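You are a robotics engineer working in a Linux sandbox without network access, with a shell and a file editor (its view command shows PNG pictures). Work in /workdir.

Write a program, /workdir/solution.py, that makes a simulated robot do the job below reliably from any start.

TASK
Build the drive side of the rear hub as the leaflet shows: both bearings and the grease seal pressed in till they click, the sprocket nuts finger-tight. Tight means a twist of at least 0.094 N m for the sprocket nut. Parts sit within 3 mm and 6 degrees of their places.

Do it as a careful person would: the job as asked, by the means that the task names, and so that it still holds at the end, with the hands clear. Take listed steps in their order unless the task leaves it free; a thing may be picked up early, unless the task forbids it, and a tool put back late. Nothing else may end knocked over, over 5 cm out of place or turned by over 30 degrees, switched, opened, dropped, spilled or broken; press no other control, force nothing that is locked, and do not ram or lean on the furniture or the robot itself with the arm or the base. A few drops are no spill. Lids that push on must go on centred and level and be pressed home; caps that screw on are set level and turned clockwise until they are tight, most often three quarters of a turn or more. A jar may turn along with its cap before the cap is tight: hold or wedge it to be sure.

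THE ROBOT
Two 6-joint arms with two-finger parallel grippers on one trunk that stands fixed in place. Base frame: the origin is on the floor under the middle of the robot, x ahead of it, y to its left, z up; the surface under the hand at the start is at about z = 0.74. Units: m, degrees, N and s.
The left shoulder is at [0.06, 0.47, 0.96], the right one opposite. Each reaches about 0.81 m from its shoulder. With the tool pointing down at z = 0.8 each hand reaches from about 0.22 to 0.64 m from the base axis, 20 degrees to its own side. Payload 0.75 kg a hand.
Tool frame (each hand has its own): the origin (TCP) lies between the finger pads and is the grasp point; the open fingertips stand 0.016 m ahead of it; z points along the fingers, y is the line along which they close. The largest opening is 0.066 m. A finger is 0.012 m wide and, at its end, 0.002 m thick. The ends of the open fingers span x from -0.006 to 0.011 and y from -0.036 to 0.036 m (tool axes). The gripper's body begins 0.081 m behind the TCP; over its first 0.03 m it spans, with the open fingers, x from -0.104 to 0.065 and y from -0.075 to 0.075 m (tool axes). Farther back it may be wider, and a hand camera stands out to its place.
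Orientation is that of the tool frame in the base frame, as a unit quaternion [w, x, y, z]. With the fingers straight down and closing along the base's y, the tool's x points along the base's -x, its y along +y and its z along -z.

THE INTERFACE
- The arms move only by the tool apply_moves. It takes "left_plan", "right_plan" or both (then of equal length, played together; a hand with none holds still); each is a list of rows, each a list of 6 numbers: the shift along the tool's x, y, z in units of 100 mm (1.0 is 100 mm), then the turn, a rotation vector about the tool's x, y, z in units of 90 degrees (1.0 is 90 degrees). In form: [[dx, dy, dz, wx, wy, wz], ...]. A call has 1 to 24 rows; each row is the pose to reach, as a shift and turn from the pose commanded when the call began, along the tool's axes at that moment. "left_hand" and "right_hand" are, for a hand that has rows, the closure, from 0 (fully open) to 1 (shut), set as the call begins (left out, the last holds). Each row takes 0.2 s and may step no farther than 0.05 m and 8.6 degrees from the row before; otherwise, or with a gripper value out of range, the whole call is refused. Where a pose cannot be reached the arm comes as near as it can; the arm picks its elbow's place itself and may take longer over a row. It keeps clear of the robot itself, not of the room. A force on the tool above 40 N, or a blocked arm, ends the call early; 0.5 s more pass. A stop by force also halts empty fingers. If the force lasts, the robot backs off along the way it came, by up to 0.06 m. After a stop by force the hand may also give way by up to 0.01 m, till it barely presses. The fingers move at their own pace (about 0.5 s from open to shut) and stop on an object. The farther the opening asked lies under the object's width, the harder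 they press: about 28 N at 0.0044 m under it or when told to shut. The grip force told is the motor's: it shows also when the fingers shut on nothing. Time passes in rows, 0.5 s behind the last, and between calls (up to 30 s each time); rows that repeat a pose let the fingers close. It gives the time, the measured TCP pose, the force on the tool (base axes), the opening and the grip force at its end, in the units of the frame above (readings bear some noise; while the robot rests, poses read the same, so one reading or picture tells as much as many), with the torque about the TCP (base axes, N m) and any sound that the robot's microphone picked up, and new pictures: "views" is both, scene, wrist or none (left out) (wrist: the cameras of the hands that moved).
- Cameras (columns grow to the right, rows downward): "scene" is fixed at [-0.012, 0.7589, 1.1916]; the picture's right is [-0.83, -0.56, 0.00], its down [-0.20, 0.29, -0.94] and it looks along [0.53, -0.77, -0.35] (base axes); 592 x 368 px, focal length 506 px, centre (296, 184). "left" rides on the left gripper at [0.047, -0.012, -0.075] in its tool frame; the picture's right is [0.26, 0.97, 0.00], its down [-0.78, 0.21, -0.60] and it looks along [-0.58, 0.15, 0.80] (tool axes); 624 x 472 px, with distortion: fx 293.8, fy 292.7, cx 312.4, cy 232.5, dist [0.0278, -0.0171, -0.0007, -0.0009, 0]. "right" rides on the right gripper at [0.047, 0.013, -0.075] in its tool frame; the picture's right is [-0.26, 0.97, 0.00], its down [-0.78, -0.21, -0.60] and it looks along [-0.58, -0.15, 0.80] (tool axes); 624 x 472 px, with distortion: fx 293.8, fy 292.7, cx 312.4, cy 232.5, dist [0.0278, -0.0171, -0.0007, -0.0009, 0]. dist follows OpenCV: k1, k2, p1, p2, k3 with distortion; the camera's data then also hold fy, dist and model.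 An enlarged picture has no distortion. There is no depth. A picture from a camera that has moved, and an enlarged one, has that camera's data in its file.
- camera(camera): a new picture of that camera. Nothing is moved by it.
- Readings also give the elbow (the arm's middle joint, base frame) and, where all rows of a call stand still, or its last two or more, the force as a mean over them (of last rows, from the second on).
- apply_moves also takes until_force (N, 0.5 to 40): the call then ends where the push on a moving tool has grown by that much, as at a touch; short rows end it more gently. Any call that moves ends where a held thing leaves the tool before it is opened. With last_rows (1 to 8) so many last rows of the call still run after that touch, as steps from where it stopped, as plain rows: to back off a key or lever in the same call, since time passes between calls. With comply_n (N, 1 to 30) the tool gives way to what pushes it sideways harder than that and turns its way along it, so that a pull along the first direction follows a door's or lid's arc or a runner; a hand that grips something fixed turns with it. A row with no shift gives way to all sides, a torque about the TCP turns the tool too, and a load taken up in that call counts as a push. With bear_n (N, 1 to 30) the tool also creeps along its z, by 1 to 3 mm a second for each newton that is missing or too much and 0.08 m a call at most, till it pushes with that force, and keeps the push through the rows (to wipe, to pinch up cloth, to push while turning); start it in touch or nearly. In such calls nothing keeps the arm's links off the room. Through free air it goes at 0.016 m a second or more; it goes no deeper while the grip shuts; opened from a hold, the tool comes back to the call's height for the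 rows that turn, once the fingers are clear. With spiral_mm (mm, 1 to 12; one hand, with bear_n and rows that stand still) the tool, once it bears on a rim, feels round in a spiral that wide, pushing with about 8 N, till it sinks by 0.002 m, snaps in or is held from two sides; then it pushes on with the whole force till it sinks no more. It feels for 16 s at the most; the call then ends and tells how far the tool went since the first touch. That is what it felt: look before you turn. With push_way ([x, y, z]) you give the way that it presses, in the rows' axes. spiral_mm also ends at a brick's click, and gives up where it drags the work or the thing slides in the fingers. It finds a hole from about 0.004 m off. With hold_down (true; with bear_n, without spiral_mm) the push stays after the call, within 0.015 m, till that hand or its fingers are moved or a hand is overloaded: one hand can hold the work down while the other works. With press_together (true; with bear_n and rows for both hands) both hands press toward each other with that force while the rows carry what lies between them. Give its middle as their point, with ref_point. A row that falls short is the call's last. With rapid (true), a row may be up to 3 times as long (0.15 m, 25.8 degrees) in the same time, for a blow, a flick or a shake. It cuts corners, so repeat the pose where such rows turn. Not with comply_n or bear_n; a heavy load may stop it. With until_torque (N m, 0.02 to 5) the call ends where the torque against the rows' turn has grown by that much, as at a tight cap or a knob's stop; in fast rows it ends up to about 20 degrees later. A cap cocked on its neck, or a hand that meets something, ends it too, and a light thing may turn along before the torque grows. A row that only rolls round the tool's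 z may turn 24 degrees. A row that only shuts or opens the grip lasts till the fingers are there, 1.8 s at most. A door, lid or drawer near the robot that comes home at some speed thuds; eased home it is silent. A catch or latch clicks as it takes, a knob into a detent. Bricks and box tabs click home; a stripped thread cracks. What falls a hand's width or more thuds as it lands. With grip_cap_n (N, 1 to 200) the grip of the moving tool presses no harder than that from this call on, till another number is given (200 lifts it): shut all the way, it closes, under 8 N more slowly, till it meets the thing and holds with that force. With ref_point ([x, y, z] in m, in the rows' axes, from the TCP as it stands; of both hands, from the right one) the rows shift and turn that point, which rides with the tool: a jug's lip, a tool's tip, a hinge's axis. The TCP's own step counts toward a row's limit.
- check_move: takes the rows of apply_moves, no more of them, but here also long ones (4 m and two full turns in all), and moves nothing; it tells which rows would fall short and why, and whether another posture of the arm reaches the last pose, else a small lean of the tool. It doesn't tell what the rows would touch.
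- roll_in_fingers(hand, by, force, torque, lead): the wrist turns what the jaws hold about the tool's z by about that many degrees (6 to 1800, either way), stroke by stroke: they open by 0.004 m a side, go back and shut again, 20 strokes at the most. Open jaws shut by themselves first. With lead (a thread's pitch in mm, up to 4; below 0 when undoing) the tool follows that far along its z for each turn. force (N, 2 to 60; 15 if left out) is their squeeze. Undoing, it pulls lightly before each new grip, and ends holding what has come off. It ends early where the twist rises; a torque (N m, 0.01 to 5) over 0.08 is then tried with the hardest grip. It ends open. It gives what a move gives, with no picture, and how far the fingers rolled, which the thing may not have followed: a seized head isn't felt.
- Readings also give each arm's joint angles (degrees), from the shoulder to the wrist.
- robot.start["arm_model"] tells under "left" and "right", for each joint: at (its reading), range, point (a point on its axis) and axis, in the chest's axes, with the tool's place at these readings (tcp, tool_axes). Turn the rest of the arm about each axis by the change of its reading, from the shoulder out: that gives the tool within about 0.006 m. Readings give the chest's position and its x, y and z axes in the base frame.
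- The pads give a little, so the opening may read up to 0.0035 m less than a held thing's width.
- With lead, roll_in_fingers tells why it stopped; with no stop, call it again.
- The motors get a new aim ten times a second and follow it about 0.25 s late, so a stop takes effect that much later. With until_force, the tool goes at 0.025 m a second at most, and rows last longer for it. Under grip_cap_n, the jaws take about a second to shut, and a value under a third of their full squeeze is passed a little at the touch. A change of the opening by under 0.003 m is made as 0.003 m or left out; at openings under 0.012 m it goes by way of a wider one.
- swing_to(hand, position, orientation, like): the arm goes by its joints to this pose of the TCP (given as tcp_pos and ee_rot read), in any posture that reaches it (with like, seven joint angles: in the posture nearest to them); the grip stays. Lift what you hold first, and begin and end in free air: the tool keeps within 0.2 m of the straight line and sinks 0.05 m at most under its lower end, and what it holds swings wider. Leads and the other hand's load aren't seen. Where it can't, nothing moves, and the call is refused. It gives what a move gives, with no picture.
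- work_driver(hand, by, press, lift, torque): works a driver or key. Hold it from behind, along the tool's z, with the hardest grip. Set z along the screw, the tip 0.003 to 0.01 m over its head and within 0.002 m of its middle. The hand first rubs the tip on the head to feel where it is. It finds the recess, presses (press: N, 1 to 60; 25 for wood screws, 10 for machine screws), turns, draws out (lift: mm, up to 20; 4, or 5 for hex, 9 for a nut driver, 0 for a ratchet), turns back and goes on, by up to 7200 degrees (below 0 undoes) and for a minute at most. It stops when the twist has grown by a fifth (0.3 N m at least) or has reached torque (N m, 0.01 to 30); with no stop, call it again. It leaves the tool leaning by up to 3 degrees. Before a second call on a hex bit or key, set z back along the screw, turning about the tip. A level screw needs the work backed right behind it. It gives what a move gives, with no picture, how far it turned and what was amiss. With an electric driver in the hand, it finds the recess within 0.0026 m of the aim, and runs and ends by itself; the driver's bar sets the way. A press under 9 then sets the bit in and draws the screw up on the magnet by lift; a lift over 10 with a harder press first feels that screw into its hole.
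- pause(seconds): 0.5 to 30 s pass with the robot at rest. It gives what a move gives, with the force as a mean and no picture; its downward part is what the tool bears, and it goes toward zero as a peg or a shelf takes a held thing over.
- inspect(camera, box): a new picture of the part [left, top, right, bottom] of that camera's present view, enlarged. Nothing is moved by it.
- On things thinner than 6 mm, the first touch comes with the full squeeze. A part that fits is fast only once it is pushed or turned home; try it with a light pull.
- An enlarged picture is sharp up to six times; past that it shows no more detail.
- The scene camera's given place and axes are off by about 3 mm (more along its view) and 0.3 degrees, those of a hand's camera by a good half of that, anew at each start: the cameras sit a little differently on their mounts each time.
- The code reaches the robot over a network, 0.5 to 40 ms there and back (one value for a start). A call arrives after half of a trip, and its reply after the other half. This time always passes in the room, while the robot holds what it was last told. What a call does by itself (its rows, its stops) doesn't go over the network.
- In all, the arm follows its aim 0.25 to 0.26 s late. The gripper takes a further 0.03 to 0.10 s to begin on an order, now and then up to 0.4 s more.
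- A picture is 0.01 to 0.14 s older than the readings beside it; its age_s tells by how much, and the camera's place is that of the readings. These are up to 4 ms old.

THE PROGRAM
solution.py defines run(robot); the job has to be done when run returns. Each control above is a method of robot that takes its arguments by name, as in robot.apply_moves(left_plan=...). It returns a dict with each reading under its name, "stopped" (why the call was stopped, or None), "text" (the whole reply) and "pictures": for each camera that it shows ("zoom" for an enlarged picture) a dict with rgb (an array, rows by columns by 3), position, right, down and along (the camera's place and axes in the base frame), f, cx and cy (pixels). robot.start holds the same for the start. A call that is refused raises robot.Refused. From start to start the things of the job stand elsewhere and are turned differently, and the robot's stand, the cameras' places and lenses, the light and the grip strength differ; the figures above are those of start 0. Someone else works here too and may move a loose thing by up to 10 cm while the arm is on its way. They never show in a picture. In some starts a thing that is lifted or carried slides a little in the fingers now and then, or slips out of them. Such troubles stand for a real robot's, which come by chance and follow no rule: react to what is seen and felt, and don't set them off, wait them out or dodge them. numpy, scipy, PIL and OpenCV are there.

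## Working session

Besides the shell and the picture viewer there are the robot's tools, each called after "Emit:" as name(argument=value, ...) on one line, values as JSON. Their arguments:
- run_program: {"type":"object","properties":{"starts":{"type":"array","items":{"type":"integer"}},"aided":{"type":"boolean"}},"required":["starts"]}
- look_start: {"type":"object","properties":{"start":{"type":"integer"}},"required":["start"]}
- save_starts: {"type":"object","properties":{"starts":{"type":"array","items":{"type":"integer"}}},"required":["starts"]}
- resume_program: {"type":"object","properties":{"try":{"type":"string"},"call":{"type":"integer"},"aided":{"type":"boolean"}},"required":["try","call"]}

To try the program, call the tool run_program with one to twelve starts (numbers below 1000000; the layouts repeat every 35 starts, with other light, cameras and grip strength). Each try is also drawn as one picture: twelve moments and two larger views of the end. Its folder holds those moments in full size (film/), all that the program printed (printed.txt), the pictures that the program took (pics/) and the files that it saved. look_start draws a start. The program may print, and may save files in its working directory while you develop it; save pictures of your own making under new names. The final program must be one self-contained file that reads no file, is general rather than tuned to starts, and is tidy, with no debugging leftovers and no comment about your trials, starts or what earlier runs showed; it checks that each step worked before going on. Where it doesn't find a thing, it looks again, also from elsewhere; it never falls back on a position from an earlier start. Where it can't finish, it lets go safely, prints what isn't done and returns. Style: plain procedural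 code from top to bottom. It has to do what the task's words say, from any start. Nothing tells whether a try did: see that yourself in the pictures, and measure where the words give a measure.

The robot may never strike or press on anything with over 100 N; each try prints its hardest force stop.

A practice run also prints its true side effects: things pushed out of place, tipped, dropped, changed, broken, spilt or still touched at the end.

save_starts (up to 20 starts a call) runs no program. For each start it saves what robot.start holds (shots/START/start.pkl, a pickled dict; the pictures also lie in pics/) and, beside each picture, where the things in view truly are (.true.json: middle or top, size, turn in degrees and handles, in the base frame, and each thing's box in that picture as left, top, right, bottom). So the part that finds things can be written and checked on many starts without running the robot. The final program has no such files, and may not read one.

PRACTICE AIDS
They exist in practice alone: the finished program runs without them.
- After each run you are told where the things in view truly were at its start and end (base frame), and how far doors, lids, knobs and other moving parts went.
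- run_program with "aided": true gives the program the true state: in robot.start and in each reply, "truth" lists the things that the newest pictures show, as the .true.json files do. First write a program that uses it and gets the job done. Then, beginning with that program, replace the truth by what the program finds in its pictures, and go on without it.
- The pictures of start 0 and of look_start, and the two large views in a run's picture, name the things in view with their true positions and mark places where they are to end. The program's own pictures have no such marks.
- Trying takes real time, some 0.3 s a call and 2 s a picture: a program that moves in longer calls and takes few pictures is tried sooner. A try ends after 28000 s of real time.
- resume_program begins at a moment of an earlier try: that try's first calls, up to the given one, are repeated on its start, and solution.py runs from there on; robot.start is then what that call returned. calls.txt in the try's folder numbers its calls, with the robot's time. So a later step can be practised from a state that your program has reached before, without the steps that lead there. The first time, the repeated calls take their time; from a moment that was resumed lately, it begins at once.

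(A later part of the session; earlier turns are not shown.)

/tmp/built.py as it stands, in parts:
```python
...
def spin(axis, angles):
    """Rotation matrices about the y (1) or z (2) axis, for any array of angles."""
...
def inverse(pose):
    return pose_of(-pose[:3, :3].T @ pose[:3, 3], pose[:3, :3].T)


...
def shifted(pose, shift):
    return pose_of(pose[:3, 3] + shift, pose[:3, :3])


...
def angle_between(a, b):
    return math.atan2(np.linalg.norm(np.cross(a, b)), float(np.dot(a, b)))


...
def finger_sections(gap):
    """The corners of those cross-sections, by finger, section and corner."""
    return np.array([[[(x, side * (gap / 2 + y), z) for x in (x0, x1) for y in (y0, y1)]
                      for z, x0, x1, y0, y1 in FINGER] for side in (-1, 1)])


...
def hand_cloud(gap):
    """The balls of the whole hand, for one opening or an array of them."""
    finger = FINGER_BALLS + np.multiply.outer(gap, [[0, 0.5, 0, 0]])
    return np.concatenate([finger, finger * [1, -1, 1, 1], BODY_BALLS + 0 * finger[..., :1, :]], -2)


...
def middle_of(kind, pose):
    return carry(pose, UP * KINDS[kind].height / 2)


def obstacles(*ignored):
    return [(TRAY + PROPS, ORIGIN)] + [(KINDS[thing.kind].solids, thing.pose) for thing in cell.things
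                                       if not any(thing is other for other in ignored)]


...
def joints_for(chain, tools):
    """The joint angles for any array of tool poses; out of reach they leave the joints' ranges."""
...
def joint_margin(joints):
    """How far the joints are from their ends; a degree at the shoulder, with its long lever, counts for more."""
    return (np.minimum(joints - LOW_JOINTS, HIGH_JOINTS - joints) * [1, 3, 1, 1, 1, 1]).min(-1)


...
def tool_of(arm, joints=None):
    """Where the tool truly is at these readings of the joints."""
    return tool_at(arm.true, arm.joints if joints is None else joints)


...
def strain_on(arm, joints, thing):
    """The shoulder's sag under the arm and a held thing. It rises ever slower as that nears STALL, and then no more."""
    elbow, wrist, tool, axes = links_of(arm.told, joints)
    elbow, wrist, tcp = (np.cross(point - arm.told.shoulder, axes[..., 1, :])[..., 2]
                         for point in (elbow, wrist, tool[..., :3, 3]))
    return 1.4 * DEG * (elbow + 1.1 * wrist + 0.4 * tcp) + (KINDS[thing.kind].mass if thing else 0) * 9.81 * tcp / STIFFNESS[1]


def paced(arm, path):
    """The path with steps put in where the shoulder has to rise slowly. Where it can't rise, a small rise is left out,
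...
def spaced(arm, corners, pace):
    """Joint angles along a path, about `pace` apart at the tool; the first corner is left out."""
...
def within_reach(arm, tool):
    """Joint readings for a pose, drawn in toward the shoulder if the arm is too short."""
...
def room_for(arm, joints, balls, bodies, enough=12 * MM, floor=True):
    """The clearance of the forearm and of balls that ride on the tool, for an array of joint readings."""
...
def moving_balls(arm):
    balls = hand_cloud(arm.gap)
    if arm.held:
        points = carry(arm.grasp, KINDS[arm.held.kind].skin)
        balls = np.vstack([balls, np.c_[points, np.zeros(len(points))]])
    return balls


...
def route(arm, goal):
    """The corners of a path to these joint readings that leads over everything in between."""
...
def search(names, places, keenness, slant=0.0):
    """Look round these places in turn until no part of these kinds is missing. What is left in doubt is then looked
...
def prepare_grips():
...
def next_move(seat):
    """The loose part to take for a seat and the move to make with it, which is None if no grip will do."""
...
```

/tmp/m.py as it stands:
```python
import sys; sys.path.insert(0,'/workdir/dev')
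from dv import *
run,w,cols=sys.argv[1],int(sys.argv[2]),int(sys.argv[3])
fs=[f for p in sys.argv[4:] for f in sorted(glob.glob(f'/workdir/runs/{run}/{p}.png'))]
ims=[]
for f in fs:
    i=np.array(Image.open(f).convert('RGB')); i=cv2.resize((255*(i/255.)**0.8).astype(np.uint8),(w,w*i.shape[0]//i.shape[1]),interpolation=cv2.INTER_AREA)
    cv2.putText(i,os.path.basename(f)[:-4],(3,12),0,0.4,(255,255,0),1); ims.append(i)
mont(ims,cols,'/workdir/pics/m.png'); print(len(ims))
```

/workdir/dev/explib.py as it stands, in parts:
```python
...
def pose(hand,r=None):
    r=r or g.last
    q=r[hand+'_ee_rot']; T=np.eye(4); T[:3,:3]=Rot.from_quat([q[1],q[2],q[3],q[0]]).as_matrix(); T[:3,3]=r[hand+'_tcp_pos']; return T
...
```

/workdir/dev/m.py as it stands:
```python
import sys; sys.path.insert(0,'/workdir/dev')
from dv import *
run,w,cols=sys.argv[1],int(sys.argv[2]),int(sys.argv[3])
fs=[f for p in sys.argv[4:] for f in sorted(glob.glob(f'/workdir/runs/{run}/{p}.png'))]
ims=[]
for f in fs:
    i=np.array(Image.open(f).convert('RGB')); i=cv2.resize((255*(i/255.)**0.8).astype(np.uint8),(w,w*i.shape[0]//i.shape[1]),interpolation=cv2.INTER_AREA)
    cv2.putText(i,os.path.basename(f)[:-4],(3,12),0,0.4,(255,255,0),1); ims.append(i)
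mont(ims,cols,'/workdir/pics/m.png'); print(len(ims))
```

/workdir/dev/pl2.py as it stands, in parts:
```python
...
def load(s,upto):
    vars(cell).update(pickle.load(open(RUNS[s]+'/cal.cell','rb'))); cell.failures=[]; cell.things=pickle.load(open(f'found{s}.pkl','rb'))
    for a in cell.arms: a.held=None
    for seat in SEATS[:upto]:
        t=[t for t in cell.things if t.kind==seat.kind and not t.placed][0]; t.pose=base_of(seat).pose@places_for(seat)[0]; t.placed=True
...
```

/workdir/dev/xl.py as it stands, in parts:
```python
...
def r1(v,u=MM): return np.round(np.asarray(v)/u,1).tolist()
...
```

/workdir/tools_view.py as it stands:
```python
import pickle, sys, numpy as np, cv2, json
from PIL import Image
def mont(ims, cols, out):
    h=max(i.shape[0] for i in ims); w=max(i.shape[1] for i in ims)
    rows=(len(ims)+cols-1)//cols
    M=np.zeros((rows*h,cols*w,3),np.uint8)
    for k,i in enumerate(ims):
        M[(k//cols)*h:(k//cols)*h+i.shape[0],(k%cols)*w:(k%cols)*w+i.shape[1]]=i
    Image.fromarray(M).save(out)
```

View /workdir/runs/068_start52/film.png

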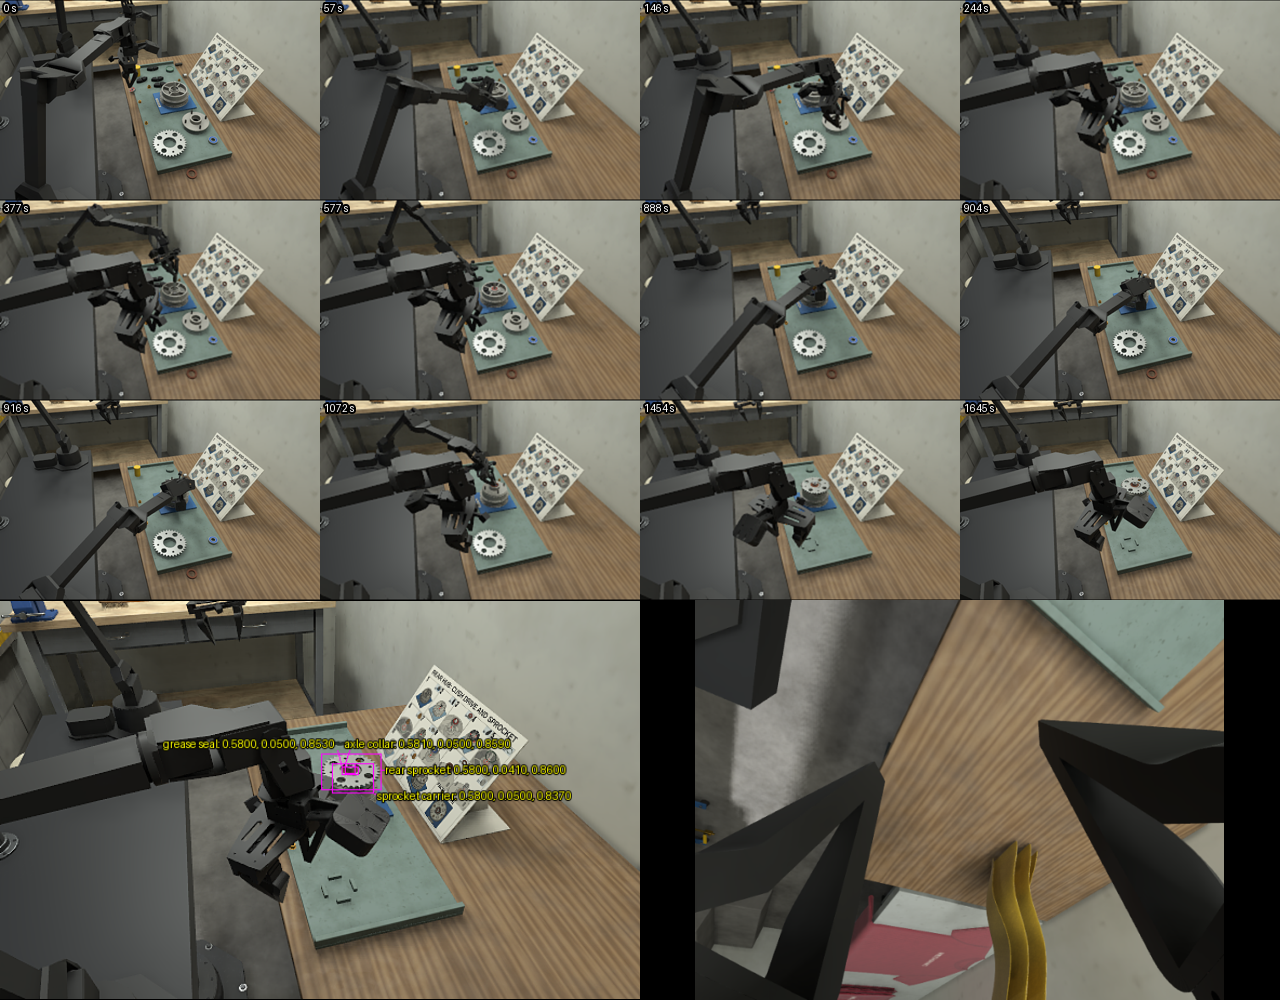

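```bash
cd /workdir/dev && export OMP_NUM_THREADS=1 && cat > pl9.py <<'EOF'
from seq import *
from dv import *
prepare_grips()
for s in (40,52,38):
    vars(cell).update(pickle.load(open(f'/workdir/runs/068_start{s}/s11.cell','rb'))); cell.failures=[]
    seat=SEATS[12]; th,mv=next_move(seat); K=KINDS[th.kind]
    side,g,a,b=mv; ta=a.cost[side,:,g].argmin(); tb=b.cost[side,:,g].argmin(); A=a.pose@K.turns[ta]@K.grips[g]; B=b.pose@K.turns[tb]@K.grips[g]; arm=cell.arms[side]
    arm.joints=joints_for(arm.true,shifted(A,UP*.03)); arm.held=th; arm.grasp=inverse(K.grips[g]); arm.gap=.0445
    goal=within_reach(arm,shifted(B,UP*(129+16-90.4)*MM))
    print(s,'pick',r1(A[:3,3]),'goal',r1(B[:3,3]),'shoulder',r1(arm.true.shoulder))
    P=paced(arm,spaced(arm,route(arm,goal),42*MM)+[goal]); balls=moving_balls(arm)
    for j in P:
        T=tool_of(arm,j); print('  ',np.round(j/DEG).astype(int),np.round((T@arm.grasp)[:3,3]/MM).astype(int),'tilt',round(angle_between((T@arm.grasp)[:3,2],UP)/DEG),'strain',round(float(strain_on(arm,j,th)/DEG),2),'room',r1(room_for(arm,j[None],balls,obstacles(th),.03)))
EOF
python3 pl9.py; cd ..; python3 dev/m.py 068_start40 420 3 f135 f136 f137
```

```text
40 pick [-157.0, -259.5, 22.4] goal [-49.1, 11.6, 103.4] shoulder [-518.7, -467.2, 212.9]
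   [ 16  32 113  79  32  55] [-105 -266   58] tilt 1 strain 1.36 room [30.0]
   [ 16  30 113  75  33  60] [-103 -263   75] tilt 2 strain 1.35 room [30.0]
   [ 16  27 112  71  35  64] [-103 -261   93] tilt 2 strain 1.34 room [30.0]
   [ 16  25 111  67  36  69] [-103 -261  109] tilt 2 strain 1.33 room [30.0]
   [ 16  22 111  63  37  74] [-103 -261  126] tilt 2 strain 1.31 room [30.0]
   [ 16  20 110  59  39  79] [-104 -263  142] tilt 1 strain 1.29 room [30.0]
   [ 16  18 109  55  40  84] [-106 -266  158] tilt 1 strain 1.26 room [30.0]
   [ 16  15 109  51  42  89] [-108 -270  173] tilt 0 strain 1.24 room [30.0]
   [ 18  20 102  51  42  90] [ -86 -240  173] tilt 1 strain 1.37 room [30.0]
   [20 25 95 50 44 94] [ -67 -210  174] tilt 2 strain 1.5 room [30.0]
   [23 30 88 49 45 98] [ -51 -181  175] tilt 3 strain 1.62 room [30.0]
   [ 25  34  80  46  46 102] [ -38 -152  175] tilt 3 strain 1.73 room [30.0]
   [ 28  38  73  44  47 107] [ -27 -124  175] tilt 3 strain 1.83 room [30.0]
   [ 30  43  66  40  48 113] [-18 -96 175] tilt 3 strain 1.93 room [30.0]
   [ 33  46  59  37  49 119] [-11 -70 174] tilt 2 strain 2.02 room [30.0]
   [ 35  50  52  33  50 125] [ -5 -45 173] tilt 2 strain 2.1 room [30.0]
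   [ 38  54  45  28  50 132] [ -2 -22 173] tilt 1 strain 2.17 room [30.0]
   [ 40  58  39  24  50 139] [  0   0 173] tilt 0 strain 2.24 room [30.0]
   [ 40  59  42  25  46 136] [  0   0 145] tilt 0 strain 2.24 room [25.3]
   [ 40  59  42  25  46 136] [  0   0 145] tilt 0 strain 2.24 room [25.3]
52 pick [-156.6, -280.2, 21.6] goal [11.2, -49.9, 102.9] shoulder [-511.5, -519.5, 215.4]
   [ 50  53  75 -38  78 -44] [-105 -269   57] tilt 0 strain 1.72 room [30.0]
   [ 50  52  74 -38  80 -45] [-104 -268   73] tilt 0 strain 1.72 room [30.0]
   [ 50  50  74 -37  81 -46] [-103 -267   90] tilt 0 strain 1.71 room [30.0]
   [ 50  48  73 -37  83 -48] [-103 -267  107] tilt 0 strain 1.7 room [30.0]
   [ 50  47  73 -37  85 -49] [-103 -267  124] tilt 0 strain 1.7 room [30.0]
   [ 50  45  72 -37  87 -51] [-104 -268  140] tilt 0 strain 1.68 room [30.0]
   [ 50  43  72 -37  88 -52] [-105 -269  157] tilt 0 strain 1.67 room [30.0]
   [ 50  41  71 -37  90 -53] [-107 -270  173] tilt 0 strain 1.65 room [30.0]
   [ 50  42  67 -35  88 -62] [ -96 -246  176] tilt 4 strain 1.71 room [30.0]
   [ 50  43  63 -34  87 -70] [ -85 -221  181] tilt 8 strain 1.77 room [30.0]
   [ 49  44  58 -32  84 -77] [ -75 -196  185] tilt 11 strain 1.82 room [30.0]
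   [ 49  46  54 -31  82 -85] [ -66 -171  188] tilt 13 strain 1.88 room [30.0]
   [ 49  48  50 -29  79 -92] [ -57 -147  190] tilt 15 strain 1.94 room [30.0]
   [  49   50   46  -28   76 -100] [ -48 -124  191] tilt 16 strain 2.0 room [30.0]
   [  48   51   43  -27   72 -107] [ -40 -102  191] tilt 16 strain 2.05 room [30.0]
   [  48   53   40  -25   68 -113] [-33 -81 190] tilt 15 strain 2.11 room [30.0]
   [  48   55   38  -24   64 -120] [-26 -62 188] tilt 13 strain 2.16 room [30.0]
   [  47   57   36  -24   59 -127] [-19 -44 185] tilt 11 strain 2.21 room [30.0]
   [  47   59   35  -23   54 -133] [-12 -28 181] tilt 8 strain 2.25 room [30.0]
   [  47   61   33  -23   48 -139] [ -6 -13 177] tilt 4 strain 2.29 room [30.0]
   [  46   63   32  -23   42 -145] [  0   0 173] tilt 0 strain 2.33 room [30.0]
   [  46   64   35  -25   39 -142] [  0   0 146] tilt 0 strain 2.34 room [25.9]
   [  46   64   35  -25   39 -142] [  0   0 146] tilt 0 strain 2.34 room [25.9]
38 pick [-154.0, -289.2, 21.2] goal [18.4, -47.4, 102.3] shoulder [-468.4, -567.0, 213.8]
   [ 59  53  78 -39  80 -45] [-105 -269   57] tilt 0 strain 1.67 room [30.0]
   [ 59  51  78 -39  81 -46] [-104 -267   74] tilt 0 strain 1.67 room [30.0]
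   [ 59  49  77 -39  83 -48] [-104 -267   90] tilt 1 strain 1.66 room [30.0]
   [ 59  47  77 -39  84 -49] [-103 -266  107] tilt 1 strain 1.65 room [30.0]
   [ 59  45  77 -39  86 -51] [-104 -267  124] tilt 1 strain 1.64 room [30.0]
   [ 59  44  76 -39  88 -52] [-104 -267  140] tilt 0 strain 1.63 room [30.0]
   [ 59  42  76 -38  89 -54] [-105 -269  157] tilt 0 strain 1.62 room [30.0]
   [ 59  40  75 -38  91 -55] [-107 -270  173] tilt 0 strain 1.6 room [30.0]
   [ 58  40  71 -36  89 -63] [ -99 -247  177] tilt 4 strain 1.65 room [30.0]
   [ 58  41  66 -35  88 -71] [ -91 -223  182] tilt 8 strain 1.71 room [30.0]
   [ 57  42  62 -33  86 -79] [ -83 -199  186] tilt 12 strain 1.77 room [30.0]
   [ 56  44  58 -31  84 -86] [ -76 -176  189] tilt 15 strain 1.83 room [30.0]
   [ 56  45  54 -29  81 -94] [ -68 -152  191] tilt 17 strain 1.88 room [30.0]
   [  55   47   50  -28   78 -101] [ -61 -130  193] tilt 18 strain 1.94 room [30.0]
   [  54   49   46  -26   75 -108] [ -53 -109  193] tilt 18 strain 2.0 room [30.0]
   [  54   51   43  -24   71 -114] [-46 -88 193] tilt 18 strain 2.06 room [30.0]
   [  53   53   41  -23   66 -121] [-39 -69 192] tilt 17 strain 2.11 room [30.0]
   [  53   55   39  -22   62 -127] [-31 -52 189] tilt 15 strain 2.16 room [30.0]
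   [  52   57   37  -21   56 -133] [-24 -37 186] tilt 12 strain 2.21 room [30.0]
   [  51   59   36  -20   51 -139] [-16 -23 182] tilt 9 strain 2.26 room [30.0]
   [  51   61   35  -20   45 -145] [ -8 -11 177] tilt 5 strain 2.3 room [30.0]
   [  50   63   34  -20   39 -151] [  0   0 173] tilt 0 strain 2.34 room [30.0]
   [  50   64   36  -22   35 -148] [  0   0 145] tilt 0 strain 2.34 room [25.5]
   [  50   64   36  -22   35 -148] [  0   0 145] tilt 0 strain 2.34 room [25.5]
3
```

View /workdir/pics/m.png

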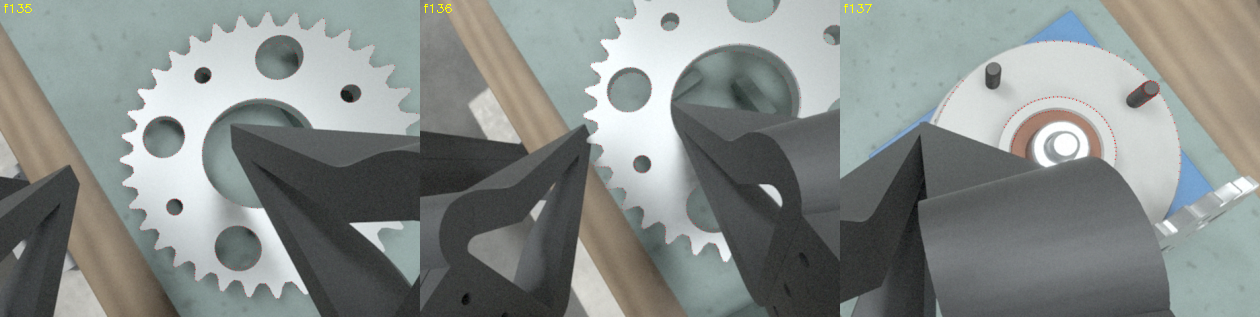

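```bash
cd /workdir && for s in 37 38 40 41 42 44 45 46 48 52 53 54; do echo "-- $s"; python3 - $s <<'EOF'
import sys,re
L=open(f'/workdir/runs/068_start{sys.argv[1]}/log.txt').read().splitlines(); cur=''
for i,l in enumerate(L):
    if l.startswith('=='): cur=' '.join(l.split()[1:3]) if l.split()[1] not in('hub','carrier') else ' '.join(l.split()[1:4])
    if '!!' in l and 'heard: snap' not in l:
        m=re.search(r'!! (\d+) \w+ (.*)',l); t=m.group(2); t=re.sub(r'stopped in ','',t); t=re.sub(r'\(the readings.*|; the commanded.*','',t); t=t.replace('the force on the tool passed its limit at','F').replace('the held thing left the tool','LEFT').replace(' hand','')
        nx=L[i+1] if i+1<len(L) and L[i+1].startswith('     at') else ''
        if nx:
            a=re.findall(r'\[[^\]]*\]',nx); nx=' '.join(eval(a[0])[1:3])+' '+a[2]
        print('  ',cur,m.group(1),t[:60],nx)
    elif 'FAILED' in l or 'NOT HOME' in l: print('  ',cur,l.strip()[:40])
EOF
done 2>&1 | cut -c1-170
```

```text
-- 37
   carrier bearing right 460 row 5 (right): LEFT 
   carrier bearing right NOT HOME
   seal right SET DOWN FAILED 34.0
   seal right FAILED seal sim 1315 real 2494 call 827
-- 38
   O-ring left PICK FAILED 12.9 False
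-- 40
   carrier bearing right 477 row 1 (right): F 40 N  press push_home [38.6, 57.7, 0.0, 39.4, 14.8, 50.6, 148.2]
   sprocket right 594 row 19 (right): LEFT 
   sprocket right NOT HOME
   sprocket right FAILED sprocket sim 1344 real 2511 call 
-- 41
   rubber left PICK FAILED 65.5 False
   O-ring left PICK FAILED 12.4 False
-- 42
   carrier right [ 442 row 8 (right): F 40 N  slide pick_up [34.7, 60.6, 0.0, 53.1, 26.5, 25.0, 139.6]
   carrier right [ 445 row 6 (right): F 40 N  travel put_on_tray [34.6, 60.6, 0.0, 53.1, 26.4, 25.4, 139.6]
   carrier right [ 447 row 8 (right): F 40 N  slide travel [34.6, 60.4, 0.0, 53.0, 26.0, 26.3, 139.7]
   carrier right [ 449 row 8 (right): F 40 N  travel put_on_tray [34.7, 60.4, 0.0, 52.8, 25.2, 27.5, 140.4]
   carrier right [ 451 row 7 (right): F 40 N  slide travel [34.6, 60.2, 0.0, 52.8, 25.7, 28.0, 140.0]
   carrier right [ 457 row 1 (right): F 40 N  settle settle [34.6, 60.1, 0.0, 52.8, 25.5, 28.7, 140.6]
   carrier right [ 476 row 7 (right): F 40 N  slide pick_up [34.7, 59.8, 0.0, 55.0, 28.7, 24.8, 137.1]
   carrier right [ 479 row 7 (right): F 40 N  travel put_on_tray [34.7, 59.3, 0.0, 55.4, 27.0, 26.0, 138.5]
-- 44
   hub bearing left SET DOWN FAILED 35.7
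   O-ring left NOT HOME
   O-ring left NOT HOME
   O-ring left NOT HOME
   sleeve left PICK FAILED 65.8 False
   carrier right [ 614 row 11 (right): F 40 N  work_down set_down [39.7, 65.6, 0.0, 36.1, 57.9, 42.6, 113.4]
   carrier right [ 617 row 8 (right): F 40 N  work_down set_down [39.4, 66.4, 0.0, 33.8, 59.2, 43.9, 112.1]
   carrier right [ 619 row 9 (right): F 40 N  work_down set_down [39.7, 66.3, 0.0, 33.7, 57.2, 44.0, 112.8]
   seal right 758 row 2 (right): LEFT 
   screw left 1158 row 8 (left): LEFT 
   nut left 1400 row 3 (left): LEFT 
   nut left NOT HOME
   nut left 1437 row 3 (left): LEFT 
   nut left NOT HOME
   nut left 1469 row 3 (left): LEFT 
   nut left NOT HOME
   nut left 1500 row 2 (left): F 40 N  travel set_down [51.8, 54.4, 0.0, 46.4, -32.4, 70.2, -100.3]
   nut left 1502 row 4 (left): LEFT 
   nut left NOT HOME
   nut left 1530 row 2 (left): F 40 N  travel set_down [51.0, 52.6, 0.0, 47.8, -29.1, 69.3, -102.6]
   nut left 1532 row 4 (left): LEFT 
   nut left NOT HOME
   nut left 1561 row 3 (left): LEFT 
   nut left NOT HOME
   nut left 1591 row 3 (left): LEFT 
   nut left NOT HOME
   nut left 1620 row 3 (left): LEFT 
   nut left NOT HOME
   nut left 1649 row 3 (left): LEFT 
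   nut left NOT HOME
   nut left 1683 row 3 (left): LEFT 
   nut left NOT HOME
   nut left 1715 row 3 (left): LEFT 
   nut left NOT HOME
   nut left FAILED nut sim 2537 real 4758 call 1732
-- 45
   fetch rubber FAILED rubber sim 682 real 1748 call 355
-- 46
   rubber left PICK FAILED 65.9 False
-- 48
   nut left NOT HOME
-- 52
   O-ring left PICK FAILED 11.8 False
   O-ring left PICK FAILED 11.5 False
   carrier right [ 562 row 1 (right): F 40 N  settle settle [35.6, 65.9, 0.0, 35.0, 55.6, 43.3, 108.3]
   carrier right [ 564 row 3 (right): F 40 N  slide set_down [35.6, 65.8, 0.0, 34.7, 55.4, 43.1, 107.8]
   carrier right [ 566 row 6 (right): F 40 N  work_down set_down [35.2, 66.3, 0.0, 32.7, 54.6, 45.4, 108.1]
   carrier right [ 568 row 6 (right): F 40 N  work_down set_down [35.4, 66.2, 0.0, 32.7, 53.6, 45.8, 108.1]
   carrier right [ 571 row 6 (right): F 40 N  slide set_down [35.4, 66.2, 0.0, 31.7, 53.5, 45.5, 109.7]
   carrier right [ 579 row 1 (right): F 40 N  settle settle [35.5, 66.5, 0.0, 32.7, 54.0, 45.0, 109.6]
   carrier right [ 581 row 4 (right): F 40 N  slide set_down [35.5, 66.7, 0.0, 33.9, 54.5, 44.6, 108.5]
   carrier right [ 584 row 7 (right): F 40 N  work_down set_down [35.3, 66.6, 0.0, 33.1, 55.4, 44.5, 107.0]
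   carrier right [ 586 row 7 (right): F 40 N  work_down set_down [35.5, 66.7, 0.0, 33.7, 54.4, 44.7, 107.3]
   sprocket right 748 row 4 (right): LEFT 
   sprocket right PICK FAILED 0.0 True
   sprocket right 770 row 4 (right): F 40 N  travel set_down [44.9, 62.9, 0.0, 27.2, 14.5, 56.0, 155.1]
   sprocket right SET DOWN FAILED 44.2
   sprocket right 779 row 1 (right): LEFT 
   sprocket right 780 row 1 (right): LEFT 
   sprocket right FAILED sprocket sim 1642 real 2907 call 
-- 53
   tube right 287 row 4 (right): LEFT 
   tube right PICK FAILED 0.0 True
   tube right 305 row 5 (right): LEFT 
   tube right NOT HOME
   tube right PICK FAILED 66.1 False
   hub bearing left 371 row 4 (left): LEFT 
   hub bearing left PICK FAILED 0.0 True
   seal right 752 row 1 (right): F 46 N  settle settle [5.5, 14.0, 0.0, 154.3, 123.1, 23.0, 21.6]
   seal right PICK FAILED 48.1 False
   fetch nut 1433 right out of reach, approached as far as the arm can: row 1  
   fetch nut 1466 row 7 (right): F 40 N  travel look_down_on [29.2, 63.8, 0.0, 45.7, 25.4, 38.0, -49.9]
   nut right PICK FAILED 66.1 False
   nut right PICK FAILED 66.1 False
   nut right PICK FAILED 66.1 False
   nut right PICK FAILED 20.9 False
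   nut right 1548 row 3 (right): LEFT 
   nut right NOT HOME
   nut right FAILED nut sim 2491 real 4864 call 1565
-- 54
   O-ring left PICK FAILED 12.7 False
   carrier bearing right 489 row 4 (right): LEFT 
   carrier bearing right PICK FAILED 0.0 True
   screw right 953 row 12 (right): LEFT 
   screw right 959 row 11 (right): LEFT 
```

```bash
cd /workdir && for s in 44 53; do echo "-- $s"; tac runs/068_start$s/log.txt | awk '{print} /DONE nut/{exit}' | tac | cut -c1-175 | sed 's/; the commanded pose.*//' | head -34; done; echo; tail -8 runs/068_start45/log.txt | cut -c1-200; grep STOCK -A1 runs/068_start45/log.txt | cut -c1-900
```

```text
-- 44
DONE nut sim 2165 real 4217 call 1378
== fetch nut [130.  11.  -2.] None
   refound ['nut [1.3, 46.9, 112.7] t1 0.95'] sim 2177 real 4236 call 1385
== nut left [  1.  47. 108.] t 1 -> [ 50.  -1. 104.] t 0 cost 0.3 0.4 tilt 24 24 w 13.0 rise 0
  !! 1400 apply_moves stopped in row 3 (left hand): the held thing left the tool
   seen nut 0.29 273 [ 0.2  0.3  5.9 -3.  -0.2 45. ]
   seen nut 0.28 269 [ 0.5 -0.1  7.3  2.1 -2.  30. ]
   refound ['nut [-0.2, -53.1, 112.4] t0 0.94'] sim 2216 real 4307 call 1418
   NOT HOME
== nut left [ -0. -53. 107.] t 0 -> [ 50.  -0. 104.] t 0 cost 1.2 0.5 tilt 33 33 w 13.0 rise 0
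  !! 1437 apply_moves stopped in row 3 (left hand): the held thing left the tool
   seen nut 0.24 238 [ 0.1  0.4 -0.9 -1.8  0.2  0. ]
   seen nut 0.3 248 [ 0.   0.3  0.9 -0.8 -0.9 15. ]
   refound ['nut [2.9, -47.5, 112.4] t0 0.93'] sim 2264 real 4378 call 1456
   NOT HOME
== nut left [  3. -48. 107.] t 0 -> [ 50.  -0. 104.] t 0 cost 1.4 0.5 tilt 33 33 w 13.0 rise 0
  !! 1469 apply_moves stopped in row 3 (left hand): the held thing left the tool
   seen nut 0.25 231 [ 0.5 -0.2  0.8 -0.5  6.6 44.9]
   seen nut 0.3 251 [-0.1 -0.   0.9 -0.  -0.6 15. ]
   refound ['nut [1.8, -48.1, 112.4] t0 0.95'] sim 2299 real 4421 call 1486
   NOT HOME
== nut left [  2. -48. 107.] t 0 -> [ 50.  -1. 104.] t 0 cost 1.3 0.6 tilt 36 36 w 13.0 rise 0
  !! 1500 apply_moves stopped in row 2 (left hand): the force on the tool passed its limit at 40 N (the readings are from after the stop)
     at ['follow', 'travel', 'set_down', 'move_part', 'fit_part'] left [0.516, 0.0526, 0.8614] [51.8, 54.4, 0.0, 46.4, -32.4, 70.2, -100.3] [-8.8, 12.2, -3.1] 0.0122
  !! 1502 apply_moves stopped in row 4 (left hand): the held thing left the tool
   seen nut 0.2 232 [ 1.4 -1.5 -0.4 -2.1  2.4 -0.8]
   seen nut 0.29 268 [-0.  -0.4  5.9 -2.5 -0.7 -0. ]
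   refound ['nut [-2.8, -48.9, 114.4] t0 0.91'] sim 2337 real 4466 call 1520
   NOT HOME
== nut left [ -3. -49. 109.] t 0 -> [ 50.  -0. 104.] t 0 cost 1.1 0.5 tilt 33 33 w 13.0 rise 0
  !! 1530 apply_moves stopped in row 2 (left hand): the force on the tool passed its limit at 40 N (the readings are from after the stop)
     at ['follow', 'travel', 'set_down', 'move_part', 'fit_part'] left [0.5138, 0.0533, 0.8673] [51.0, 52.6, 0.0, 47.8, -29.1, 69.3, -102.6] [-6.9, 10.4, -3.5] 0.0119
  !! 1532 apply_moves stopped in row 4 (left hand): the held thing left the tool
   seen nut 0.2 230 [ 1.  -0.2  0.3 -1.2  2.6 -0.8]
-- 53
DONE nut sim 2301 real 4538 call 1425
== fetch nut [144. -13.   1.] ('right', (0.013086727619087052, 0.02))
  !! 1433 apply_moves right hand out of reach, approached as far as the arm can: row 1 (row 1: joint 2 at its end (1 is at the shoulder); short by 0.008 m and 1.0 degrees)
   refound ['nut [144.9, -11.5, -4.0] t180 0.95'] sim 2323 real 4559 call 1439
== fetch nut [145. -12.   1.] ('right', (0.013441801980028617, -0.02))
  !! 1466 apply_moves stopped in row 7 (right hand): the force on the tool passed its limit at 40 N (the readings are from after the stop)
     at ['follow', 'travel', 'look_down_on', 'search', 'search_again'] right [0.636, -0.0871, 0.7815] [29.2, 63.8, 0.0, 45.7, 25.4, 38.0, -49.9] [8.9, 5.0, -0.1] 0.0612
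   refound ['nut [136.5, -2.1, -2.5] t90 0.93'] sim 2367 real 4710 call 1472
== fetch nut [140.  -6.  -2.] None
   doubt nut 0.86 [136.  -2.  -2.] -> nut 0.84 [136.  -2.  -2.]
   refound ['nut [136.4, -2.4, -2.5] t90 0.84'] sim 2375 real 4722 call 1477
== fetch nut [139.  -6.  -2.] None
   refound ['nut [136.5, -2.1, -2.5] t90 0.88'] sim 2380 real 4732 call 1480
== fetch nut [139.  -6.  -3.] None
   doubt nut 0.85 [136.  -2.  -2.] -> nut 0.82 [136.  -2.  -3.]
   refound ['nut [136.3, -2.4, -2.5] t90 0.82'] sim 2388 real 4744 call 1485
== fetch nut [139.  -6.  -3.] None
   doubt nut 0.84 [137.  -2.  -2.] -> nut 0.83 [136.  -2.  -2.]
   refound ['nut [136.5, -2.2, -2.5] t90 0.83'] sim 2396 real 4755 call 1490
== fetch nut [139.  -6.  -2.] None
   refound ['nut [-5.2, -44.8, 114.4] t0 0.94'] sim 2405 real 4770 call 1498
== nut right [ -5. -45. 109.] t 0 -> [ 51.  -1. 105.] t 0 cost 0.3 0.4 tilt 24 24 w 13.0 rise 0
   PICK FAILED 66.1 False
   refound ['nut [-48.5, 1.0, 114.6] t0 0.92'] sim 2418 real 4780 call 1504
== nut right [-49.   1. 110.] t 0 -> [ 51.  -1. 105.] t 0 cost 0.3 0.4 tilt 24 24 w 13.0 rise 0
   PICK FAILED 66.1 False
   refound ['nut [-6.8, -44.9, 114.4] t0 0.97'] sim 2430 real 4793 call 1510
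== nut right [ -7. -45. 109.] t 0 -> [ 51.  -1. 105.] t 0 cost 0.3 0.4 tilt 24 24 w 13.0 rise 0
   PICK FAILED 66.1 False
   refound ['nut [-48.3, 0.7, 114.6] t0 0.95'] sim 2434 real 4798 call 1515
== nut right [-48.   1. 110.] t 0 -> [ 51.  -1. 105.] t 0 cost 0.3 0.4 tilt 24 24 w 13.0 rise 0
   PICK FAILED 20.9 False
   refound ['nut [-1.9, 49.8, 114.0] t0 0.96'] sim 2457 real 4818 call 1533
== nut right [ -2.  50. 109.] t 0 -> [ 51.  -1. 105.] t 0 cost 1.2 0.6 tilt 36 36 w 13.0 rise 0

== fetch rubber [129.  64.  -4.] None
   doubt rubber 0.86 [132.  64.   5.] -> rubber 0.89 [133.  64.   5.]
   refound ['rubber [132.7, 63.9, 5.2] t25 0.89'] sim 666 real 1719 call 350
== fetch rubber [128.  64.  -4.] None
   doubt rubber 0.87 [133.  64.   5.] -> rubber 0.88 [133.  64.   5.]
   refound ['rubber [132.5, 63.8, 5.2] t25 0.88'] sim 682 real 1748 call 355
FAILED rubber sim 682 real 1748 call 355
Not done: rubber, O-ring, sleeve, carrier, carrier bearing, seal, collar, sprocket, nut, nut, nut, nut
STOCK True missing [] sim 302 real 1050 call 139
carrier [75, -191, 20] t0 0.97 | sprocket [-107, -270, 13] t0 0.96 | seal [5, -315, 4] t1 1.00 | carrier bearing [81, -315, 6] t0 0.96 | tube [-159, 77, 23] t0 1.00 | hub bearing [74, 248, 6] t0 0.93 | nut [73, 185, 5] t0 0.92 | rubber [-97, 225, 10] t0 0.90 | driver [-140, 300, 31] t0 0.93 | nut [-99, 358, 5] t0 0.89 | rubber [-36, 337, 10] t0 0.95 | sleeve [-71, 293, 7] t0 0.95 | O-ring [69, 300, 16] t1 0.98 | rubber [133, 64, 5] t25 0.91 | nut [-169, 31, 5] t0 0.88 | rubber [-153, 168, 10] t0 0.94 | collar [-183, 235, 10] t0 0.87 | nut [-117, -69, 5] t0 0.89
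```

```bash
cd /workdir/dev && export OMP_NUM_THREADS=1 && cat > pl10.py <<'EOF'
from seq import *
from dv import *
prepare_grips()
az,tl,ro=(g.ravel()*DEG for g in np.meshgrid(range(0,360,4),range(15,70,3),range(0,360,10)))
R=spin(2,az)@spin(1,math.pi-tl)@spin(2,ro)
def search(arm,P,gap,th):
    tips=finger_sections(gap)[:,0].reshape(-1,3); low=tips[(R[:,2]@tips.T).argmin(1)]
    T=np.tile(np.eye(4),(len(R),1,1)); T[:,:3,:3]=R; T[:,:3,3]=P-np.einsum('nij,nj->ni',R,low)
    J=joints_for(arm.true,T); m=joint_margin(J); out=[]
    for lim in (4,0):
        ok=np.flatnonzero(m>lim*DEG); ok=ok[::max(1,len(ok)//2500)]
        if not len(ok): out.append('none'); continue
        bodies=obstacles(th); r=np.concatenate([room_for(arm,J[o],hand_cloud(gap),bodies,30*MM,False) for o in np.array_split(ok,len(ok)//50+1)])
        body=(T[ok][:,2,:3]@BODY_BALLS[:,:3].T+T[ok][:,2,3:]-BODY_BALLS[:,3]).min(1); r=np.where(body>TABLE+3*MM,r,-1)
        k=ok[r.argmax()]; out.append(f'm{lim}: room {r.max()/MM:.0f} n{(r>.002).sum()} tilt {tl[k]/DEG:.0f} az {az[k]/DEG:.0f} roll {ro[k]/DEG:.0f} J {np.round(J[k]/DEG).astype(int).tolist()}')
    return ' | '.join(out)
for s,side,cells in ((44,0,('stock','s12')),(53,1,('stock','s12'))):
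  for c in cells:
    vars(cell).update(pickle.load(open(f'/workdir/runs/068_start{s}/{c}.cell','rb'))); cell.failures=[]
    th=max([t for t in cell.things if t.kind=='nut'],key=lambda t:t.pose[0,3]); m=middle_of('nut',th.pose); print(s,c,r1(m),'axis',r1(th.pose[:3,2],1))
    for gap in (0,.066): print('  top gap',gap,search(cell.arms[side],m+UP*.005,gap,th),flush=True)
EOF
timeout 580 python3 pl10.py
```

```text
44 stock [135.2, 11.9, -2.5] axis [1.0, 0.2, -0.0]
  top gap 0 m4: room 5 n5 tilt 45 az 296 roll 70 J [-22, 79, 33, -48, 40, 138] | m0: room 5 n8 tilt 39 az 296 roll 70 J [-23, 82, 24, -36, 47, 125]
  top gap 0.066 m4: room 9 n40 tilt 54 az 296 roll 70 J [-21, 80, 30, -60, 40, 147] | m0: room 9 n32 tilt 48 az 296 roll 80 J [-23, 81, 24, -47, 43, 144]
44 s12 [135.2, 11.9, -2.5] axis [1.0, 0.2, -0.0]
  top gap 0 m4: room 5 n1 tilt 48 az 292 roll 50 J [-21, 80, 31, -53, 44, 125] | m0: room 7 n7 tilt 51 az 292 roll 50 J [-20, 80, 34, -60, 42, 131]
  top gap 0.066 m4: room 7 n19 tilt 51 az 296 roll 70 J [-22, 81, 27, -53, 42, 140] | m0: room 7 n14 tilt 57 az 296 roll 60 J [-20, 80, 32, -67, 39, 143]
53 stock [144.1, -13.4, -3.9] axis [0.0, -0.0, -1.0]
  top gap 0 m4: room 18 n129 tilt 51 az 76 roll 310 J [25, 81, 32, 58, 46, -133] | m0: room 23 n168 tilt 45 az 76 roll 310 J [26, 82, 26, 46, 49, -122]
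  top gap 0.066 m4: room 18 n196 tilt 48 az 64 roll 120 J [28, 80, 28, 45, 39, 58] | m0: room 19 n255 tilt 51 az 68 roll 310 J [26, 82, 26, 51, 42, -120]
53 s12 [144.1, -13.4, -3.9] axis [0.0, -0.0, -1.0]
  top gap 0 m4: room 13 n67 tilt 51 az 72 roll 60 J [25, 81, 33, 58, 42, -21] | m0: room 16 n101 tilt 48 az 76 roll 320 J [26, 82, 29, 52, 47, -117]
  top gap 0.066 m4: room 17 n149 tilt 54 az 68 roll 310 J [26, 81, 31, 59, 40, -128] | m0: room 17 n186 tilt 66 az 80 roll 250 J [23, 82, 34, 80, 51, 147]
```

```bash
cd /workdir/dev && export OMP_NUM_THREADS=1 && cat > pl10.py <<'EOF'
from seq import *
from dv import *
prepare_grips()
az,tl,ro=(g.ravel()*DEG for g in np.meshgrid(range(0,360,3),range(15,70,3),range(0,360,6)))
R0=spin(2,az)@spin(1,math.pi-tl)@spin(2,ro)
def search(arm,P,gap,th,bank,aside=0):
    sel=np.flatnonzero(np.abs(R0[:,2,1])<=math.sin(bank*DEG)+1e-6); R=R0[sel]
    tips=finger_sections(gap)[:,0].reshape(-1,3); toes=TOES[(R[:,2]@TOES.T).argmin(1)]*.5+TIP*.5-UP*.002+np.array([0,aside,0])
    T=np.tile(np.eye(4),(len(R),1,1)); T[:,:3,:3]=R; T[:,:3,3]=P-np.einsum('nij,nj->ni',R,toes); T[:,2,3]=TABLE+.0015-(R[:,2]@tips.T).min(1)
    J=joints_for(arm.true,T); m=joint_margin(J); out=[]
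    for lim in (4,1):
        ok=np.flatnonzero(m>lim*DEG); ok=ok[::max(1,len(ok)//2500)]
        if not len(ok): out.append('none'); continue
        bodies=obstacles(th); r=np.concatenate([room_for(arm,J[o],hand_cloud(gap),bodies,30*MM,False) for o in np.array_split(ok,len(ok)//50+1)])
        body=(T[ok][:,2,:3]@BODY_BALLS[:,:3].T+T[ok][:,2,3:]-BODY_BALLS[:,3]).min(1); r=np.where(body>TABLE+3*MM,r,-1)
        k=ok[r.argmax()]; out.append(f'm{lim}: room {r.max()/MM:.0f} n{(r>.002).sum()} tilt {tl[sel[k]]/DEG:.0f} az {az[sel[k]]/DEG:.0f} roll {ro[sel[k]]/DEG:.0f} J {np.round(J[k]/DEG).astype(int).tolist()}')
    return ' | '.join(out)
for s,side,cells in ((44,0,('stock','s12')),(53,1,('stock','s12'))):
  for c in cells:
    vars(cell).update(pickle.load(open(f'/workdir/runs/068_start{s}/{c}.cell','rb'))); cell.failures=[]
    th=max([t for t in cell.things if t.kind=='nut'],key=lambda t:t.pose[0,3]); m=middle_of('nut',th.pose); print(s,c,r1(m),'axis',r1(th.pose[:3,2],1))
    for bank in (0,15,30,45): print('  bank',bank,search(cell.arms[side],m,.022,th,bank),flush=True)
EOF
timeout 580 python3 pl10.py
```

```text
44 stock [135.2, 11.9, -2.5] axis [1.0, 0.2, -0.0]
  bank 0 m4: room -10 n0 tilt 33 az 318 roll 180 J [-27, 80, 27, -14, 41, -162] | m1: room -10 n0 tilt 33 az 318 roll 180 J [-27, 80, 27, -14, 41, -162]
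  bank 15 m4: room -8 n0 tilt 39 az 303 roll 336 J [-24, 81, 26, -33, 42, 24] | m1: room -8 n0 tilt 39 az 303 roll 336 J [-24, 81, 26, -33, 42, 24]
  bank 30 m4: room -1 n0 tilt 45 az 297 roll 318 J [-22, 81, 29, -46, 42, 23] | m1: room -1 n0 tilt 45 az 297 roll 138 J [-22, 80, 32, -48, 40, -155]
  bank 45 m4: room 4 n3 tilt 42 az 297 roll 60 J [-23, 80, 29, -41, 43, 120] | m1: room 4 n3 tilt 42 az 297 roll 66 J [-23, 80, 30, -42, 42, 126]
44 s12 [135.2, 11.9, -2.5] axis [1.0, 0.2, -0.0]
  bank 0 m4: room -12 n0 tilt 54 az 294 roll 0 J [-20, 81, 35, -67, 40, 87] | m1: room -12 n0 tilt 54 az 294 roll 0 J [-20, 81, 35, -67, 40, 87]
  bank 15 m4: room -10 n0 tilt 48 az 294 roll 198 J [-21, 81, 32, -54, 42, -87] | m1: room -10 n0 tilt 48 az 294 roll 198 J [-21, 81, 32, -54, 42, -87]
  bank 30 m4: room -4 n0 tilt 51 az 294 roll 216 J [-20, 80, 35, -61, 40, -63] | m1: room 0 n0 tilt 48 az 291 roll 42 J [-20, 82, 28, -53, 45, 117]
  bank 45 m4: room 2 n1 tilt 48 az 294 roll 54 J [-21, 80, 33, -54, 41, 129] | m1: room 2 n1 tilt 48 az 294 roll 54 J [-21, 80, 33, -54, 41, 129]
53 stock [144.1, -13.4, -3.9] axis [0.0, -0.0, -1.0]
  bank 0 m4: room 3 n1 tilt 51 az 72 roll 0 J [26, 81, 34, 59, 41, -82] | m1: room 3 n1 tilt 51 az 72 roll 0 J [26, 81, 34, 59, 41, -82]
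  bank 15 m4: room 4 n6 tilt 48 az 72 roll 18 J [26, 81, 31, 52, 43, -57] | m1: room 4 n10 tilt 48 az 72 roll 18 J [26, 81, 31, 52, 43, -57]
  bank 30 m4: room 13 n47 tilt 45 az 72 roll 138 J [27, 81, 30, 47, 44, 67] | m1: room 13 n46 tilt 48 az 75 roll 138 J [26, 82, 29, 52, 46, 61]
  bank 45 m4: room 19 n98 tilt 51 az 72 roll 234 J [26, 80, 36, 59, 41, 151] | m1: room 19 n119 tilt 51 az 75 roll 240 J [25, 82, 32, 58, 45, 157]
53 s12 [144.1, -13.4, -3.9] axis [0.0, -0.0, -1.0]
  bank 0 m4: room 3 n2 tilt 51 az 72 roll 0 J [26, 81, 35, 59, 41, -82] | m1: room 3 n2 tilt 51 az 72 roll 0 J [26, 81, 35, 59, 41, -82]
  bank 15 m4: room 3 n6 tilt 48 az 72 roll 174 J [26, 81, 33, 53, 42, 97] | m1: room 3 n9 tilt 48 az 72 roll 174 J [26, 81, 33, 53, 42, 97]
  bank 30 m4: room 11 n25 tilt 48 az 72 roll 318 J [27, 79, 34, 53, 42, -119] | m1: room 12 n26 tilt 48 az 75 roll 324 J [26, 82, 30, 52, 46, -113]
  bank 45 m4: room 12 n48 tilt 51 az 72 roll 60 J [25, 81, 33, 58, 42, -21] | m1: room 14 n63 tilt 51 az 75 roll 240 J [25, 82, 32, 58, 45, 157]
```

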